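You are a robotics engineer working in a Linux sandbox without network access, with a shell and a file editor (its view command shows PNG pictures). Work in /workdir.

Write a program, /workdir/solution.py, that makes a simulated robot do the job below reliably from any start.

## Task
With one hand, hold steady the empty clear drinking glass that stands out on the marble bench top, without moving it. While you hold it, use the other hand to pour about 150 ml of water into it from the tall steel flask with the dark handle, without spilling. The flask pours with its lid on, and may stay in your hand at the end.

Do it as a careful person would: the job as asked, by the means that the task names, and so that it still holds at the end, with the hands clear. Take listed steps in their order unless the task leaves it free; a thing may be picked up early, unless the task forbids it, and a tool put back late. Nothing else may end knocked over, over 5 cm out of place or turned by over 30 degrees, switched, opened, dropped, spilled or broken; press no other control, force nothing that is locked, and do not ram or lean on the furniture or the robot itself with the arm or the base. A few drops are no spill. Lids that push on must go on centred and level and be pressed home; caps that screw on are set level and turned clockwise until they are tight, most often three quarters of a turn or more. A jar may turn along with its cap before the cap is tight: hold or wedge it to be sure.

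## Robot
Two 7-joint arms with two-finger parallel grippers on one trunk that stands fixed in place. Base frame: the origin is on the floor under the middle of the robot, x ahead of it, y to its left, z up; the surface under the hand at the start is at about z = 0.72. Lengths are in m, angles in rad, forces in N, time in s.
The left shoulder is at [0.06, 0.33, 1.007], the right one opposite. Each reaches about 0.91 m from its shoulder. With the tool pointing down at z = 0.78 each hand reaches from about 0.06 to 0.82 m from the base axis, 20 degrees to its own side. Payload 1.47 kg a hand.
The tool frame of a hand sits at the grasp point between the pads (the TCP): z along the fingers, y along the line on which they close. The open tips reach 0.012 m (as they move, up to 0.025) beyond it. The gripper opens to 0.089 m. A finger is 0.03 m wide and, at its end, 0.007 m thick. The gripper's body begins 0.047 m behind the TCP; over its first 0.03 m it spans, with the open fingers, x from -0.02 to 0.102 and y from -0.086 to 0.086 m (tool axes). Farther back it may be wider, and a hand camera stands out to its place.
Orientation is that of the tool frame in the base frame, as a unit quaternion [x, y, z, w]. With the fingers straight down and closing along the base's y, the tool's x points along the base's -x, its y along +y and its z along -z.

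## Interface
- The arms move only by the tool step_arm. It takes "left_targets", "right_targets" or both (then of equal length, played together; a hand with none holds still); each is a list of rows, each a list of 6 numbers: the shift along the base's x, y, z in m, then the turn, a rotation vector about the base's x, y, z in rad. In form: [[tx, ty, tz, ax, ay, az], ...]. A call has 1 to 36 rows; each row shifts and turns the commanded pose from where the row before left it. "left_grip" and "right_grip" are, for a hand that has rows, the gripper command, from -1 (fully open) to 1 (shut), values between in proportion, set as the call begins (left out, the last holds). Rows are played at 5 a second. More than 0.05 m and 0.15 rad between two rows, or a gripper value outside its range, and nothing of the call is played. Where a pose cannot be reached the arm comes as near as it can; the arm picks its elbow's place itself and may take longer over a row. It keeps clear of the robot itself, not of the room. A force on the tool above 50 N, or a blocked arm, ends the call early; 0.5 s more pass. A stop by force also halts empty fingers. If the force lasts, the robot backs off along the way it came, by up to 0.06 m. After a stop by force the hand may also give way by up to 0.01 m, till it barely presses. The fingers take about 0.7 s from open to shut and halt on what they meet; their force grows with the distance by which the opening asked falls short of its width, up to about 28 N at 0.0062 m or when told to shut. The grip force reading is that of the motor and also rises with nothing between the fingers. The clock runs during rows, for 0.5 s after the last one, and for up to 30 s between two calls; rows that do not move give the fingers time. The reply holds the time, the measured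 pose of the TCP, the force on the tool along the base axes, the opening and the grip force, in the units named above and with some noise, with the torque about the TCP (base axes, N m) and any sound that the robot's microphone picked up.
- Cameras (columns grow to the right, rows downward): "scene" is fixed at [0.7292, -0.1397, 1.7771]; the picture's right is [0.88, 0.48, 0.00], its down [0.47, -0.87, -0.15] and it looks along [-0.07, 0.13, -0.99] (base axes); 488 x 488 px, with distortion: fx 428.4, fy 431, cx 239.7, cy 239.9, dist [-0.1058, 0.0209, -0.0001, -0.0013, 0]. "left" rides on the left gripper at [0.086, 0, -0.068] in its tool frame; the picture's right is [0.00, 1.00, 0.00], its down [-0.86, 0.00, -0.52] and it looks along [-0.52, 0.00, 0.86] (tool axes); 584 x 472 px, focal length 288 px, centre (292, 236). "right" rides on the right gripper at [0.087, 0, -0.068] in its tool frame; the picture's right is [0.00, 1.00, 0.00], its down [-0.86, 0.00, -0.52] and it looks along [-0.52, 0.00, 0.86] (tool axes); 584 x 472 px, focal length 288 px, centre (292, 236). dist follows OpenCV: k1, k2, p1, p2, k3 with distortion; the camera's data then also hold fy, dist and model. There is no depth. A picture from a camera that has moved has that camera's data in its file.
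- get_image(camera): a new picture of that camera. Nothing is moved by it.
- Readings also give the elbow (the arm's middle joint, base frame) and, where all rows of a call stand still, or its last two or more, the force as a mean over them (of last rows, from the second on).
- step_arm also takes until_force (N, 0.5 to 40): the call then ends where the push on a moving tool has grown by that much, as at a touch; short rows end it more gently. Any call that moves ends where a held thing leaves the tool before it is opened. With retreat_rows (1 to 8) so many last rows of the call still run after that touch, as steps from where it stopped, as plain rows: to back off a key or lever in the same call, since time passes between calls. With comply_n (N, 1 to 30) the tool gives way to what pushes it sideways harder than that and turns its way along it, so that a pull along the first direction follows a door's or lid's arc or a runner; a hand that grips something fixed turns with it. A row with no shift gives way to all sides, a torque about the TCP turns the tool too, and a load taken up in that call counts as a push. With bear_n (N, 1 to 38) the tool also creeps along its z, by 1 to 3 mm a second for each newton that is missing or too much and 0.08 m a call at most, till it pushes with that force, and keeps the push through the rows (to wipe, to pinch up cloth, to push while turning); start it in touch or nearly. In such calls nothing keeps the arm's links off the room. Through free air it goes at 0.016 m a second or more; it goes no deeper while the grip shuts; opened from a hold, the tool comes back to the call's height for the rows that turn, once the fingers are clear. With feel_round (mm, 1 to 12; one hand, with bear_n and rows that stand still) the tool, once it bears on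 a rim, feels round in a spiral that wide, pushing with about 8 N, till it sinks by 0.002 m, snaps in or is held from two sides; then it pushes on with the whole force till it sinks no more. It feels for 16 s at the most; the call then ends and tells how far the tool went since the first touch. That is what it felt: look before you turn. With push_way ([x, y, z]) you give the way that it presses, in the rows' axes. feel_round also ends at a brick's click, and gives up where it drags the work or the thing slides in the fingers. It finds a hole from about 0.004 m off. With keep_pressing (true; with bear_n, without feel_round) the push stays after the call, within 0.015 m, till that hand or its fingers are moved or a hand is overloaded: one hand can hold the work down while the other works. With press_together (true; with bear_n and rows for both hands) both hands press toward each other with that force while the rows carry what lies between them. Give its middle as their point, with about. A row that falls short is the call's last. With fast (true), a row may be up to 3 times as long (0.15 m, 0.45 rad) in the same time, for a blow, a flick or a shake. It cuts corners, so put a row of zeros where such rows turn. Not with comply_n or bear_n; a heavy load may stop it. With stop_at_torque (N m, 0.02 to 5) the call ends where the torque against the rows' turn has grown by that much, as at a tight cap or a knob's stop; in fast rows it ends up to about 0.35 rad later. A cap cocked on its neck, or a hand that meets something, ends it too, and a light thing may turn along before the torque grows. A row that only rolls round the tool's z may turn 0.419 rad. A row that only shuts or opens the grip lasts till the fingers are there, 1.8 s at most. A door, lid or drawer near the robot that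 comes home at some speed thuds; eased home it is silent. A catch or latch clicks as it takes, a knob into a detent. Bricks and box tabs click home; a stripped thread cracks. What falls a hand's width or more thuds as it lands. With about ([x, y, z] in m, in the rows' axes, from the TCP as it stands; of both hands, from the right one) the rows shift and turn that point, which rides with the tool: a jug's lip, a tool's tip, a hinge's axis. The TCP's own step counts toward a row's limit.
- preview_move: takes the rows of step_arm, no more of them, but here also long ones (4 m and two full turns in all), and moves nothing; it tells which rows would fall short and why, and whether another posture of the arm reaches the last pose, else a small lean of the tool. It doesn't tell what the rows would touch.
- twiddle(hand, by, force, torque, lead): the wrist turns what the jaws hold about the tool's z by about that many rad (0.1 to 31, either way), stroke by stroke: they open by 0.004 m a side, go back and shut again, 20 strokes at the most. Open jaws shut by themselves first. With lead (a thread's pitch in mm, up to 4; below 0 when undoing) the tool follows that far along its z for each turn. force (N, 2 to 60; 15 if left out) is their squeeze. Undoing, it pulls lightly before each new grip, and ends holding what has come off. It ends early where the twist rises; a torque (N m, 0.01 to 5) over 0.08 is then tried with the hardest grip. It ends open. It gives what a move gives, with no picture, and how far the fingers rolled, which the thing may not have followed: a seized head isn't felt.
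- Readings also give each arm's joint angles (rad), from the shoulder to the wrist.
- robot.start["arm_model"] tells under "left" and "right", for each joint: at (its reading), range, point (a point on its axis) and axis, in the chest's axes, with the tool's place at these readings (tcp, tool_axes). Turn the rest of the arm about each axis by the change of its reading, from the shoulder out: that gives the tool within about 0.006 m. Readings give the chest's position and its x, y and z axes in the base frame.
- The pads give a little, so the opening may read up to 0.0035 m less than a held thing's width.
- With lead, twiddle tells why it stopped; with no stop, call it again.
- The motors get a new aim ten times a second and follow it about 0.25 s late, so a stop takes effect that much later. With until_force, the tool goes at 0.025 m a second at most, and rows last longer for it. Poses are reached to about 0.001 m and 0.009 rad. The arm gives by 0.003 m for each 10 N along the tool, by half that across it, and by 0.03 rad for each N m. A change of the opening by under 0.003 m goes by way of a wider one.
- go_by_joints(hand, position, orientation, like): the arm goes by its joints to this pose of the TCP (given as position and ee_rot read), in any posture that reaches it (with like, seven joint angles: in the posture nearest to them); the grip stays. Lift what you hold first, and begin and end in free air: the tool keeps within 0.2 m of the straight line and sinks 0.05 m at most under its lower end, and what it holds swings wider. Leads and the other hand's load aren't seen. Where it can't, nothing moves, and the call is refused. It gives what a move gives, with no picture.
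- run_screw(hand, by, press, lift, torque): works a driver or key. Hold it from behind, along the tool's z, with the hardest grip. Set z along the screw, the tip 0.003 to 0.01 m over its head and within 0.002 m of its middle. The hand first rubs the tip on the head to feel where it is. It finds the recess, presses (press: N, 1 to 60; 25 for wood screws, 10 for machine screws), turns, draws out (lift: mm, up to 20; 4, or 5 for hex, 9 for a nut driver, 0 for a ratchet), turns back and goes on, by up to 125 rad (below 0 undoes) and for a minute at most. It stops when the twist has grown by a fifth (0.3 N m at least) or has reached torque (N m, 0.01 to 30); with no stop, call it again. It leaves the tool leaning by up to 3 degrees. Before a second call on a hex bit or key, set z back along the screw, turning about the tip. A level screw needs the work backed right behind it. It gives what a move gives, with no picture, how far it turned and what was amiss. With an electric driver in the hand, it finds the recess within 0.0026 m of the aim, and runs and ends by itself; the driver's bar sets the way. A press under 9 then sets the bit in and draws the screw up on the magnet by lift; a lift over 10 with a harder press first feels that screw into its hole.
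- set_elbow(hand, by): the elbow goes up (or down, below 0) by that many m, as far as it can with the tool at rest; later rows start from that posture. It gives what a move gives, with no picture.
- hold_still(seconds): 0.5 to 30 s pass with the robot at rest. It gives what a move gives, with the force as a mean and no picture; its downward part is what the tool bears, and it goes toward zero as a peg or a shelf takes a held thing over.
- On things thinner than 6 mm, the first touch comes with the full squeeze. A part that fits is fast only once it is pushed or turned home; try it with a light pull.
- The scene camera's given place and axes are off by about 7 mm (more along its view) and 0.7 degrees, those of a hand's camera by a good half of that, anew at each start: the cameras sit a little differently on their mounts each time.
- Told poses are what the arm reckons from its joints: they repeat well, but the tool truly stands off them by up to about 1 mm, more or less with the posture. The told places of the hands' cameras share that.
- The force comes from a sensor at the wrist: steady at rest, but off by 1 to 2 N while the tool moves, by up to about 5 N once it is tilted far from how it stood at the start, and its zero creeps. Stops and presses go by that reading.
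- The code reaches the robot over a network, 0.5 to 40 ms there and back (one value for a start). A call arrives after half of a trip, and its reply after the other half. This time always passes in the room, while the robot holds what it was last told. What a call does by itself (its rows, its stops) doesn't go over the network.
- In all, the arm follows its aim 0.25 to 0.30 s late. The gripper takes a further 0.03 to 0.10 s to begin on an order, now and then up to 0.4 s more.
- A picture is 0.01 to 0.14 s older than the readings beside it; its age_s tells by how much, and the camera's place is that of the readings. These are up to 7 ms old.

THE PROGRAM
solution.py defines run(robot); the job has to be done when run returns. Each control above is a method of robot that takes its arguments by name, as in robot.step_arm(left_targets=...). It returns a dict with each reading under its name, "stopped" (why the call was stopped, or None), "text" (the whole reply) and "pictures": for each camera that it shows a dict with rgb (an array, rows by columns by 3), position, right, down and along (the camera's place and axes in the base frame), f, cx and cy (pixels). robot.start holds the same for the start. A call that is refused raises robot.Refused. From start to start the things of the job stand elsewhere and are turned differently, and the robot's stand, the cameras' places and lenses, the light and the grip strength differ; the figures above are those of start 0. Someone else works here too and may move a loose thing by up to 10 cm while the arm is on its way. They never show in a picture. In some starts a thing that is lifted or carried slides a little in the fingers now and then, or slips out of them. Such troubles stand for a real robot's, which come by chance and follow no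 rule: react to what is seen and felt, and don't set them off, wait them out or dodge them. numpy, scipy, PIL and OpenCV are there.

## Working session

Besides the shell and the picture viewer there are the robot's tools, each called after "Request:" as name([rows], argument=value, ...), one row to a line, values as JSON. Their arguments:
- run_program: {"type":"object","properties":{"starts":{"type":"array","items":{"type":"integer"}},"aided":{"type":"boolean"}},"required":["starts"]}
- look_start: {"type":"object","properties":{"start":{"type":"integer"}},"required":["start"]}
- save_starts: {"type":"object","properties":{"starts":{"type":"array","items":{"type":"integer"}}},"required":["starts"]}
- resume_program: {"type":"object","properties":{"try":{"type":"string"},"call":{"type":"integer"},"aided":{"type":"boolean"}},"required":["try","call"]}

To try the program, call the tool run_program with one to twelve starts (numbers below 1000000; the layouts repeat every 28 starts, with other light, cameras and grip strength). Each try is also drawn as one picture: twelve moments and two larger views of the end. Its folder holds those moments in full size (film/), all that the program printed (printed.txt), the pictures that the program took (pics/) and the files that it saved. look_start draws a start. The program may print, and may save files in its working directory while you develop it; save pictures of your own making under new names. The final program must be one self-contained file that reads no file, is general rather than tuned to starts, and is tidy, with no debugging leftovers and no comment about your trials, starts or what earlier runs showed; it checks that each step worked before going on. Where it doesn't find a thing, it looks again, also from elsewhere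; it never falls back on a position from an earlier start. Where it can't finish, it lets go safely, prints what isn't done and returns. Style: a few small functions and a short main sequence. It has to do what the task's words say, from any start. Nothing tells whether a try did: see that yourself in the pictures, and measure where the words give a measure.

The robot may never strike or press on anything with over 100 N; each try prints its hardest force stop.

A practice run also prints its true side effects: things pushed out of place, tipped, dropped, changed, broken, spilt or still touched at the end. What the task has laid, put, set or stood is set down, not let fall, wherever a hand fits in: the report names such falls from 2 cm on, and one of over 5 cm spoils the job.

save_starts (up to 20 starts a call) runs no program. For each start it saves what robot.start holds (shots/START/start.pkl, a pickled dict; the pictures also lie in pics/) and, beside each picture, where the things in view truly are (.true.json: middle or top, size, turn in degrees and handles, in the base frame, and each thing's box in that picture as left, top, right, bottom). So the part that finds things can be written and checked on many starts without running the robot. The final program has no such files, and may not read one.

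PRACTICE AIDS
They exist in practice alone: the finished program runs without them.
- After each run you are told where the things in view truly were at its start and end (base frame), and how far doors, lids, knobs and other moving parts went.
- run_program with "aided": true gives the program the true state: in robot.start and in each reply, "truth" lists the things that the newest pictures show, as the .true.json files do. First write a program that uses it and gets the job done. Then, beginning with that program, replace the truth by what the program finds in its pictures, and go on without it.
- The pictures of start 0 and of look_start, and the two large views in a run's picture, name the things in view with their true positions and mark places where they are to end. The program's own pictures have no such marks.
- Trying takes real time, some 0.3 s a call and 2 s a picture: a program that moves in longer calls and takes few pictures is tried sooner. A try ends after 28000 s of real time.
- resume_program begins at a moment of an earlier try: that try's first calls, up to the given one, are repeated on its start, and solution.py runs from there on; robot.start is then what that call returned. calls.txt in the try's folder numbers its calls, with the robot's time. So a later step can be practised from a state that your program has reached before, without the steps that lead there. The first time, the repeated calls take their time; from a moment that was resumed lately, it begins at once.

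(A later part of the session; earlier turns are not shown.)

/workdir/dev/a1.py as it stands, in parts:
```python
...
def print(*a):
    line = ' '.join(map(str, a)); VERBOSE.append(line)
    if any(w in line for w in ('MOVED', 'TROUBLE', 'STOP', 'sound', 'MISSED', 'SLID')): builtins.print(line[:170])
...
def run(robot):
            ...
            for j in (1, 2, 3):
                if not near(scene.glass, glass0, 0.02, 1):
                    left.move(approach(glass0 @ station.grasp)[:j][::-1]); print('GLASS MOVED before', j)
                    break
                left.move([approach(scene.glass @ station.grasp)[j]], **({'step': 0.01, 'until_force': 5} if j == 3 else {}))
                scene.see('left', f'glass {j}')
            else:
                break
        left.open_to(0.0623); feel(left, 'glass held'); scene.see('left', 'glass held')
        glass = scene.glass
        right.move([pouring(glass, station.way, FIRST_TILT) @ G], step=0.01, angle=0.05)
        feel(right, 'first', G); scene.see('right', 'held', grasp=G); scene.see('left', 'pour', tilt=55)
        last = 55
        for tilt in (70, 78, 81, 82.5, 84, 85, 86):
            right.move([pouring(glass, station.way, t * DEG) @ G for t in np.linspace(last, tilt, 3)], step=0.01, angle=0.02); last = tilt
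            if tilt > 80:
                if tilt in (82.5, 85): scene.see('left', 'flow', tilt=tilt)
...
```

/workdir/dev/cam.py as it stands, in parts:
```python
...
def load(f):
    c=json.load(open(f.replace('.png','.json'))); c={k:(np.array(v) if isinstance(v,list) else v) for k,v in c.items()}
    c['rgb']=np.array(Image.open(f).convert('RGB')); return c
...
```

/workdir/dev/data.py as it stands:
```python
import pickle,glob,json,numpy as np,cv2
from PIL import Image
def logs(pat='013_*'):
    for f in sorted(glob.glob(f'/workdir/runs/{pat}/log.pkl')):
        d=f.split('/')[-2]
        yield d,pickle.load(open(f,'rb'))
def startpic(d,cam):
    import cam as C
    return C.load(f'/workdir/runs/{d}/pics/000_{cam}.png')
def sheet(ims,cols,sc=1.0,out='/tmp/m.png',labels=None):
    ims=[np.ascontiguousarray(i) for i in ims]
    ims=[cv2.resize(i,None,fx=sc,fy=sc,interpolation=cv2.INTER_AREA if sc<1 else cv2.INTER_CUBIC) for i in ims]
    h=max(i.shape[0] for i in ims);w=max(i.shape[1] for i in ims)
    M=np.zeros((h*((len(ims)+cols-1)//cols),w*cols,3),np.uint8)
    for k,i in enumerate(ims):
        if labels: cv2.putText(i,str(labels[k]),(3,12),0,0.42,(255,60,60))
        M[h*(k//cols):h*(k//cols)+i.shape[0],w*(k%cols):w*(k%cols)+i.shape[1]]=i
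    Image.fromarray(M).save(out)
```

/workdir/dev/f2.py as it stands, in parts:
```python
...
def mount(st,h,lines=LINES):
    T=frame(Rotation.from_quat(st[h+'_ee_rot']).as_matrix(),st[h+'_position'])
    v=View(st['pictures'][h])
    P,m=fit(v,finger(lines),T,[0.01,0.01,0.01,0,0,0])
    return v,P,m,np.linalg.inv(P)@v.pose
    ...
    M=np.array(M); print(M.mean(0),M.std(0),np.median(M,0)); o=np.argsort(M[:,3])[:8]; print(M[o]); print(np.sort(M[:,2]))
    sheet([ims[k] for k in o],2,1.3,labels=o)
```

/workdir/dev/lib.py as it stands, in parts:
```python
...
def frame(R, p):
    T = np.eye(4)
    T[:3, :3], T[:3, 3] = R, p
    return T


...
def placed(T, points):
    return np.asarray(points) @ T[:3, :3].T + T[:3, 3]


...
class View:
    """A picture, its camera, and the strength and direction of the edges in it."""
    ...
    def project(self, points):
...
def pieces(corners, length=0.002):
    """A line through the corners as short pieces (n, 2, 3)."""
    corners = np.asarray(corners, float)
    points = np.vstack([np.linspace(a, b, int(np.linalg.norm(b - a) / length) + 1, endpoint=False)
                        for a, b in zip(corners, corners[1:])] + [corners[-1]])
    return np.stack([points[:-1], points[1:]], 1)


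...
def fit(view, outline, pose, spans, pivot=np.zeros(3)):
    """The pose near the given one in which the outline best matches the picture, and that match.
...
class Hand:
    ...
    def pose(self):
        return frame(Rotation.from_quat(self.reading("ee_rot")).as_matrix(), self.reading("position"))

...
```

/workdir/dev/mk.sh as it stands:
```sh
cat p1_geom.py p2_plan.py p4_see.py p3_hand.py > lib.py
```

View /tmp/m.png

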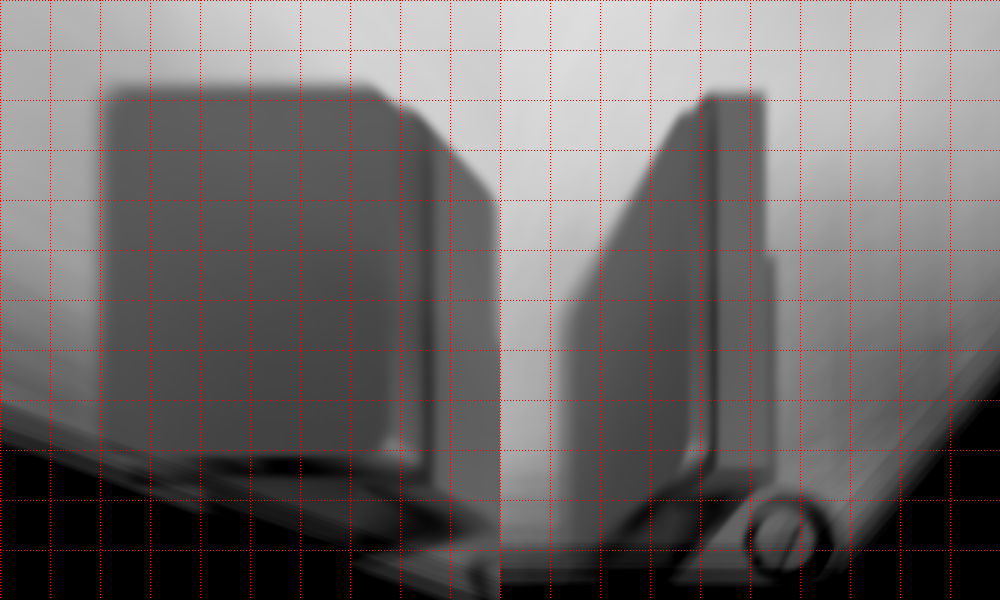

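```bash
cd /workdir/dev; sed -i 's/labels=o)/labels=list(o))/; s/\[0.01,0.01,0.01,0,0,0\]/[0.014,0.01,0.016,0,0,0]/' f2.py; python3 f2.py
```

```text
[0.81 0.34 1.26 1.85] [2.27 2.17 5.14 0.16] [0.9  0.32 0.52 1.87]
[[ 0.6  -1.25 -2.45  1.51]
 [ 1.06  0.57  8.93  1.52]
 [ 2.28 -1.41  9.79  1.53]
 [ 4.84  1.47 -4.22  1.54]
 [ 0.77 -2.88 -5.63  1.56]
 [ 3.34  0.1  14.92  1.56]
 [-1.15 -1.73  3.54  1.58]
 [ 0.61 -0.08  2.    1.62]]
[-8.7  -8.58 -7.71 -6.99 -6.67 -5.92 -5.63 -5.42 -5.33 -5.01 -4.81 -4.46 -4.36 -4.22 -3.43 -3.07 -3.07 -3.04 -2.58 -2.45 -2.38 -2.26 -1.95 -1.86 -1.78 -1.74 -1.17 -1.13 -1.08 -0.68 -0.62 -0.52 -0.48
 -0.4  -0.23 -0.16 -0.13 -0.05  0.17  0.21  0.83  0.85  1.36  1.58  1.71  2.    2.56  2.63  2.73  3.16  3.25  3.29  3.54  4.06  4.08  4.28  4.33  4.53  4.67  4.83  4.95  5.07  5.11  5.24  5.45  5.99
  6.01  6.66  6.75  6.95  8.29  8.58  8.93  8.98  9.79 10.02 10.12 10.58 11.56 14.92]
```

View /tmp/m.png

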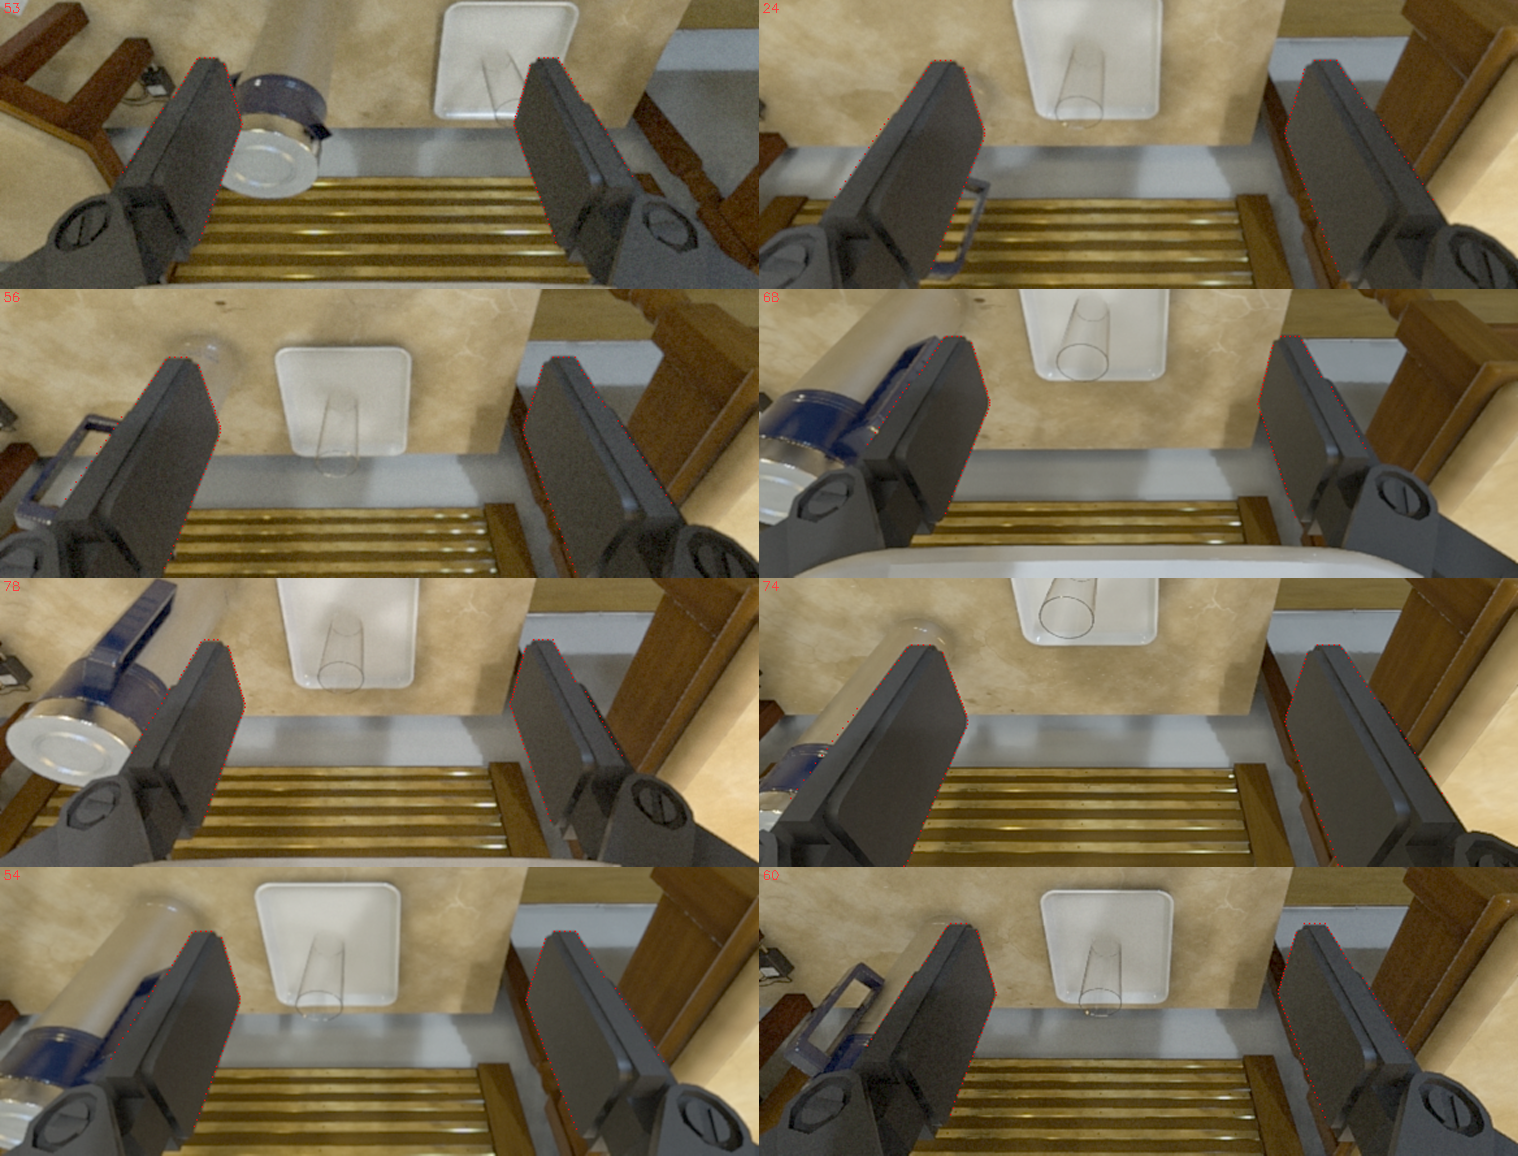

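```bash
cd /workdir/dev; cat >> p4_see.py <<'E'


PAD = np.vstack([pieces(line, 0.0007) for line in (
    [(0.015, 0.046, 0.0108), (0.015, 0.0515, 0.0108), (0.015, 0.0515, -0.005)],
    [(0.015, 0.0525, -0.007), (0.015, 0.0525, -0.025)],
    [(0.012, 0.0445, 0.0113), (-0.0148, 0.0445, 0.0113), (-0.0148, 0.0445, -0.024)])])
OPEN_FINGERS = np.vstack([PAD, PAD * (1, -1, 1)])


def camera_mount(picture, tool):
    """Where a hand's camera sits on the tool, told by the outline of the open fingers."""
    view = View(picture)
    seen, match = fit(view, OPEN_FINGERS, tool, [0.016, 0.01, 0.02, 0, 0, 0])
    return np.linalg.inv(seen if match > 1.2 else tool) @ view.pose
E
sh mk.sh; cat > prep.py <<'E'
from data import *
from lib import *
import os
def tool(r,h): return frame(Rotation.from_quat(r[h+'_ee_rot']).as_matrix(),r[h+'_position'])
def mounts(d):
    f=f'/workdir/runs/{d}/mounts.pkl'
    if not os.path.exists(f):
        n=int(d.split('start')[1]); st=pickle.load(open(f'../shots/{n%28}/start.pkl','rb')); out={}
        for h in('left','right'):
            p=startpic(d,h); assert np.abs(np.array(st['pictures'][h]['position'])-p['position']).max()<0.003,(d,st['pictures'][h]['position'],p['position'])
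            out[h]=camera_mount(p,tool(st,h))
        pickle.dump(out,open(f,'wb'))
    return pickle.load(open(f,'rb'))
def entries(tags,pat='01[013]_*'):
    for d,L in logs(pat):
        M=mounts(d)
        for i,e in enumerate(L):
            if tags(e):
                h=e['camera']; e['name']=f"{d[:3]}_{d.split('start')[1]}#{i} {e['tag']} {h}"; e['run']=d
                if h!='scene': e['tool']=tool(e['readings'],h); e['pose']=e['tool']@M[h]
                else: e['pose']=None
                yield e
E
cat > f3.py <<'E'
from prep import *
np.set_printoptions(precision=2, suppress=True, linewidth=200)
acc={}
a=np.arange(0.045,0.115,0.0002); b=np.arange(0.295,0.13,-0.0002)
for e in entries(lambda e:e['tag'] in('flask 2','flask 1'),'013_*'):
    v=View(e['picture'],e['pose']); F=e['flask']; c=placed(np.linalg.inv(F),v.pose[:3,3])
    key=(e['tag'],int(c[2]*1000//25))
    p=np.stack(np.broadcast_arrays(a[None],np.sign(c[1])*0.013,b[:,None]),-1)
    acc.setdefault(key,[]).append((cv2.remap(v.shade.mean(2),v.project(placed(F,p)).astype(np.float32),None,1),c*(1,np.sign(c[1]),1)))
ims=[];lab=[]
for k,l in sorted(acc.items()):
    print(k,len(l),np.mean([x[1] for x in l],0)*1000)
    if len(l)<4: continue
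    im=cv2.cvtColor(np.clip((np.mean([x[0] for x in l],0)-2.6)/2.3*255,0,255).astype(np.uint8),cv2.COLOR_GRAY2RGB)
    for x in range(25,350,50): im[::3,x]=(255,0,0); cv2.putText(im,str(45+x//5),(x,30),0,0.35,(0,255,0))
    for y in range(25,825,50): im[y,::3]=(255,0,0); cv2.putText(im,str(295-y//5),(0,y),0,0.35,(0,255,0))
    ims.append(im);lab.append(k)
sheet(ims,5,1,labels=lab)
E
python3 f3.py
```

```text
Traceback (most recent call last):
  File "/workdir/dev/f3.py", line 5, in <module>
    for e in entries(lambda e:e['tag'] in('flask 2','flask 1'),'013_*'):
             ~~~~~~~^^^^^^^^^^^^^^^^^^^^^^^^^^^^^^^^^^^^^^^^^^^^^^^^^^^
  File "/workdir/dev/prep.py", line 16, in entries
    M=mounts(d)
  File "/workdir/dev/prep.py", line 10, in mounts
    p=startpic(d,h); assert np.abs(np.array(st['pictures'][h]['position'])-p['position']).max()<0.003,(d,st['pictures'][h]['position'],p['position'])
                            ^^^^^^^^^^^^^^^^^^^^^^^^^^^^^^^^^^^^^^^^^^^^^^^^^^^^^^^^^^^^^^^^^^^^^^^^^
AssertionError: ('013_start31', array([0.29, 0.1 , 1.2 ]), array([0.3 , 0.1 , 1.24]))
```

View /tmp/m.png

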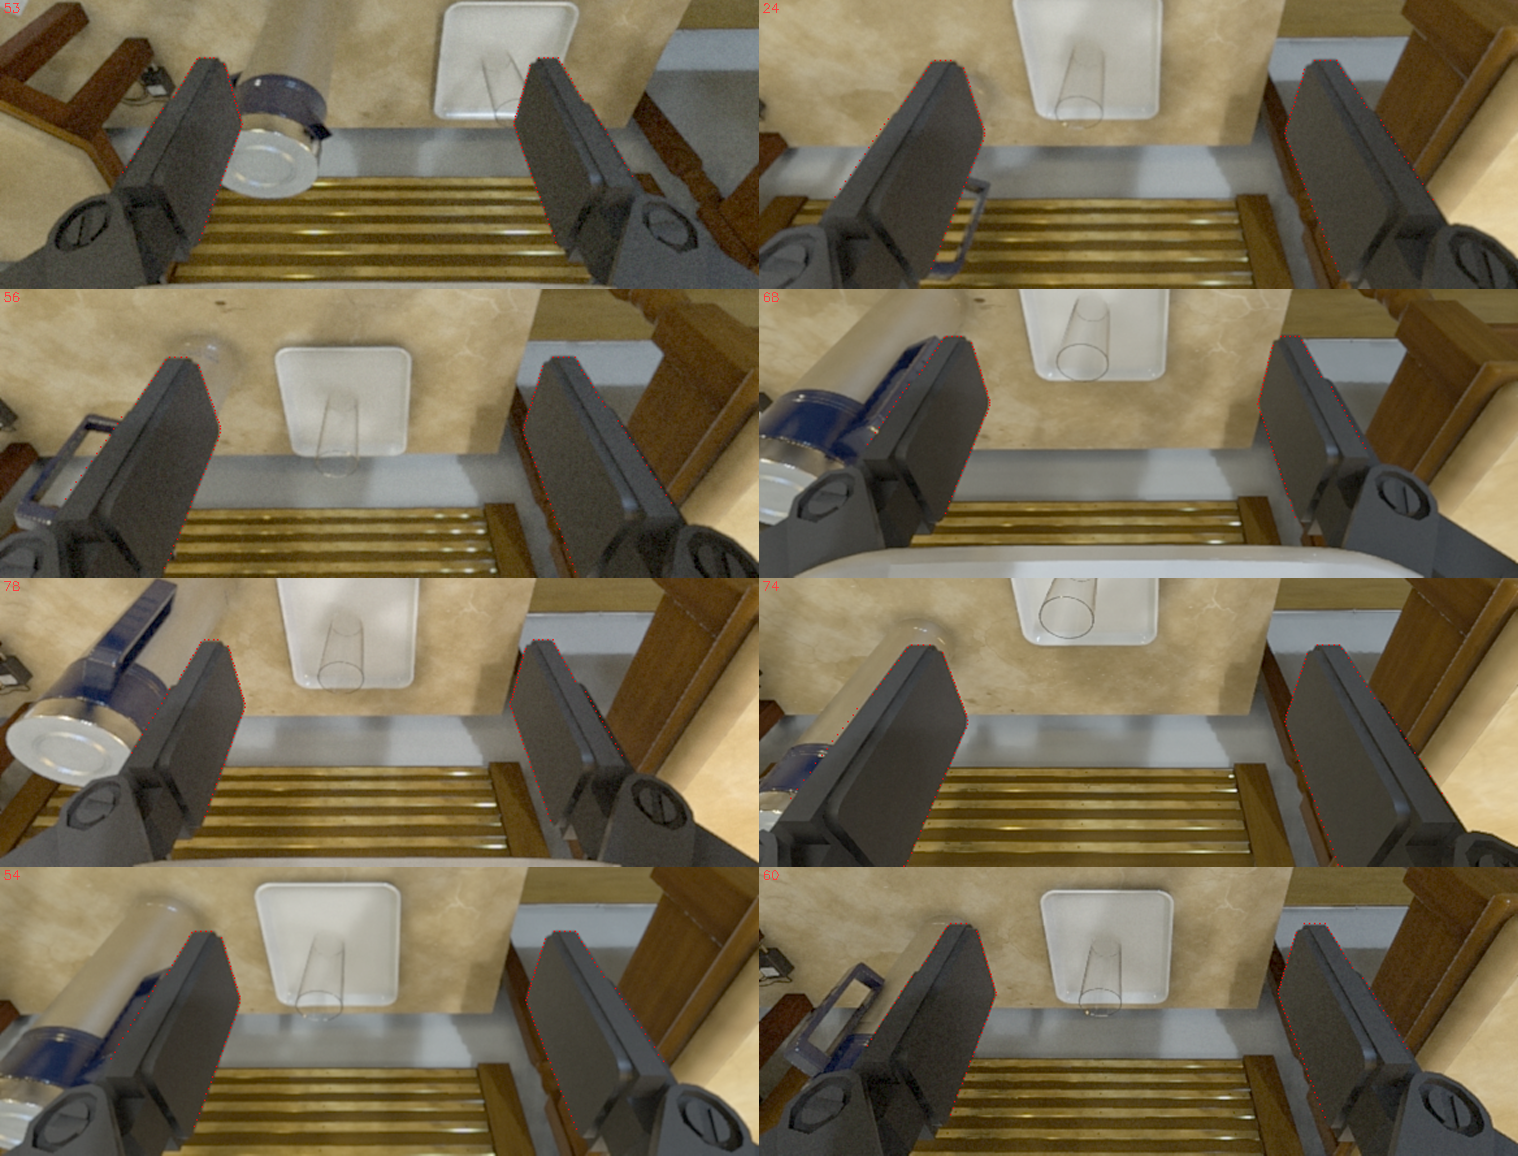

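```bash
cd /workdir/dev; python3 - <<'E'
s=open('prep.py').read()
a=s.index("        n=int(d.split"); b=s.index("        pickle.dump")
s=s[:a]+'''        out={}
        for h in('left','right'):
            p=startpic(d,h); R=np.diag([-1.,1,-1])
            out[h]=camera_mount(p,frame(R,p['position']-R@(0.0866,0,-0.0679)))
'''+s[b:]
open('prep.py','w').write(s)
E
python3 f3.py
```

```text
('flask 1', 13) 19 [101.06 213.98 343.55]
('flask 1', 14) 6 [103.99 218.6  365.36]
('flask 1', 15) 4 [110.4  211.72 377.83]
('flask 1', 16) 2 [ 97.73 193.7  424.35]
('flask 1', 17) 5 [101.78 194.53 428.25]
('flask 2', 11) 10 [ 98.78 153.12 283.48]
('flask 2', 12) 4 [100.33 151.93 310.67]
('flask 2', 13) 3 [ 99.34 131.1  348.21]
('flask 2', 14) 1 [ 97.61 133.1  352.19]
```

View /tmp/m.png

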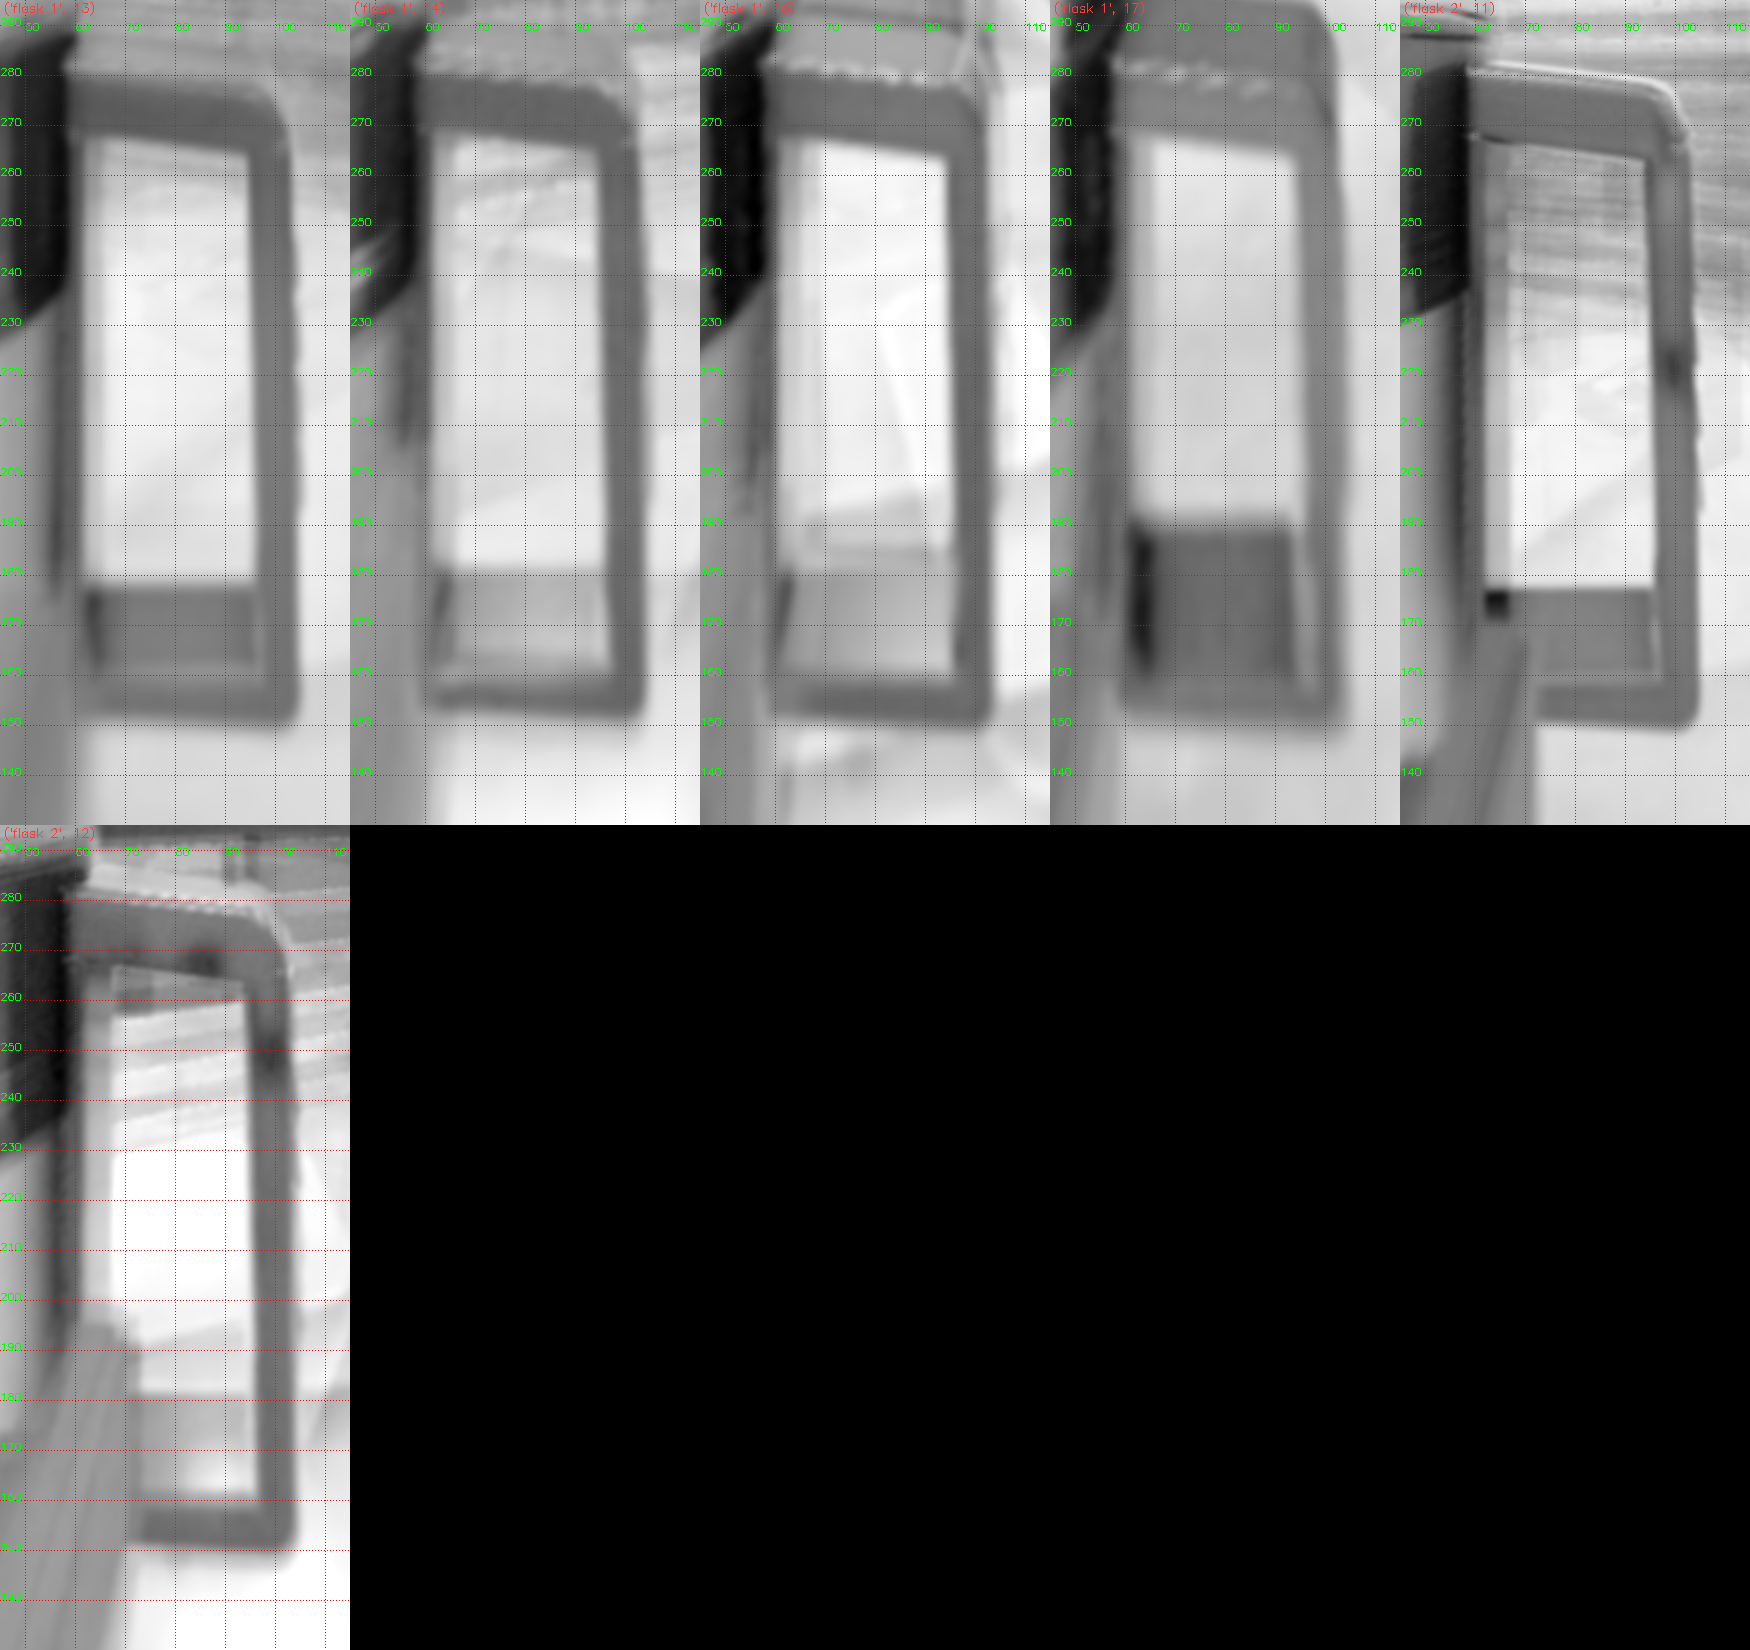

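```bash
cd /workdir/dev; cat > f4.py <<'E'
from prep import *
import sys
np.set_printoptions(precision=2, suppress=True, linewidth=200)
def marks(im,x0,z1,res):
    im=np.ascontiguousarray(im)
    for x in range(-200,200,10):
        u=int((x/1000-x0)/res)
        if 0<=u<im.shape[1]: im[::4,u]=(255,0,0); cv2.putText(im,str(x),(u,26),0,0.3,(0,255,0))
    for z in range(-20,400,10):
        u=int((z1-z/1000)/res)
        if 0<=u<im.shape[0]: im[u,::4]=(255,0,0); cv2.putText(im,str(z),(0,u),0,0.3,(0,255,0))
    return im
def go(tags,key,z0,z1,half,rfun,res,pat='013_*'):
    acc={}
    a=np.arange(-half,half,res); b=np.arange(z1,z0,-res)
    for e in entries(lambda e:e['tag'] in tags,pat):
        v=View(e['picture'],e['pose']); F=e[key]; c=placed(np.linalg.inv(F),v.pose[:3,3])
        ang=np.arctan2(c[1],c[0]); D=np.hypot(*c[:2]); s=np.sign(c[1]) if key=='flask' else 1
        # left half: front surface, right half: tangent points of circles of radius a
        r=np.abs(a)[None]+0*b[:,None]; th=ang+s*np.sign(a)*np.arccos(r/D)
        sil=np.stack([r*np.cos(th),r*np.sin(th),b[:,None]+0*r],-1)
        R=rfun(b)[:,None]; th=ang+s*np.arcsin((a[None]/R).clip(-1,1))[:,np.abs(a)<half*0.6]
        front=np.stack([R*np.cos(th),R*np.sin(th),b[:,None]+0*th],-1)
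        im=np.hstack([cv2.remap(v.shade,v.project(placed(F,p)).astype(np.float32),None,1,borderValue=(4,4,4)) for p in(sil,front)])
        acc.setdefault((e['tag'],int(c[2]>0.39 if e['tag']=='flask 1' else c[2]>0.3)),[]).append(im)
    ims=[];lab=[]
    for k,l in sorted(acc.items()):
        m=np.mean(l,0); lo,hi=np.percentile(m,(1,99.5))
        ims.append(marks(np.clip((m-lo)/(hi-lo)*255,0,255).astype(np.uint8),-half,z1,res));lab.append((k,len(l)))
    sheet(ims,2 if key=='flask' else 3,1,labels=lab)
if sys.argv[1]=='f': go(('flask 1','flask 2'),'flask',0.19,0.33,0.075,lambda z:0.058+0*z,0.0003)
else: go(('glass 1','glass 2','glass held'),'glass',-0.01,0.145,0.045,lambda z:0.028+z*0.0075/0.132,0.00025)
E
python3 f4.py f
```

```text
(no output)
```

View /tmp/m.png

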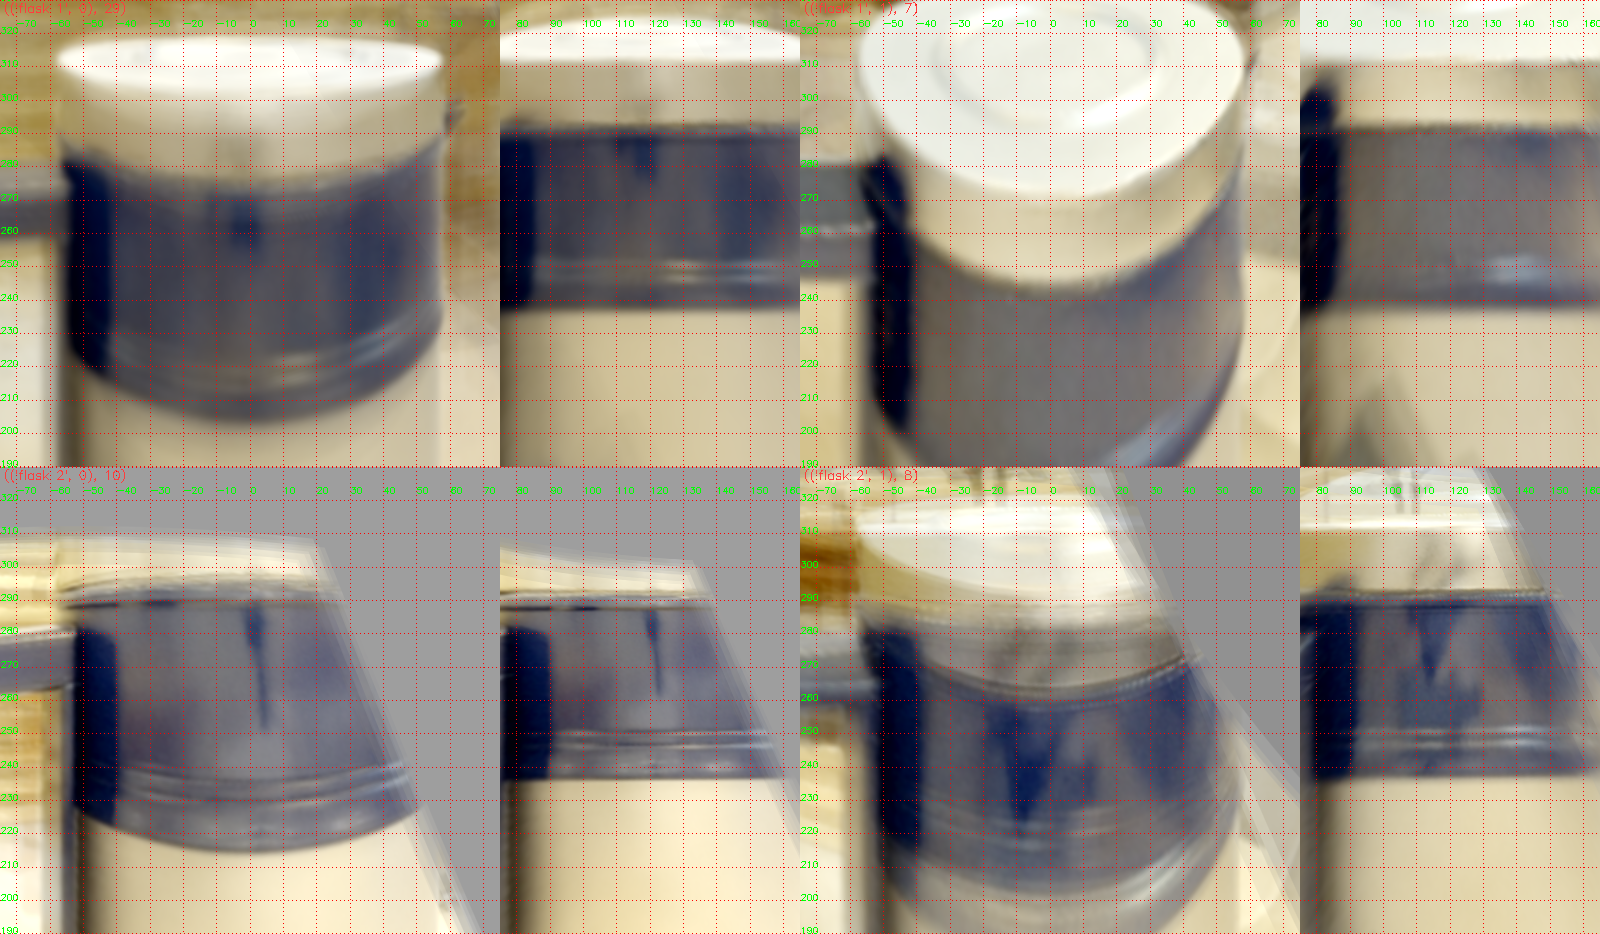

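```bash
cd /workdir/dev; python3 f4.py g && cp /tmp/m.png /tmp/m1.png && python3 - <<'E'
from prep import *
ims=[];lab=[]
for e in entries(lambda e:e['tag'] in('glass 1','glass 2','glass held','full'),'013_start4[1567]'):
    ims.append(e['picture']['rgb']); lab.append(e['name'])
sheet(ims,4,0.68,labels=lab)
E
```

```text
(no output)
```

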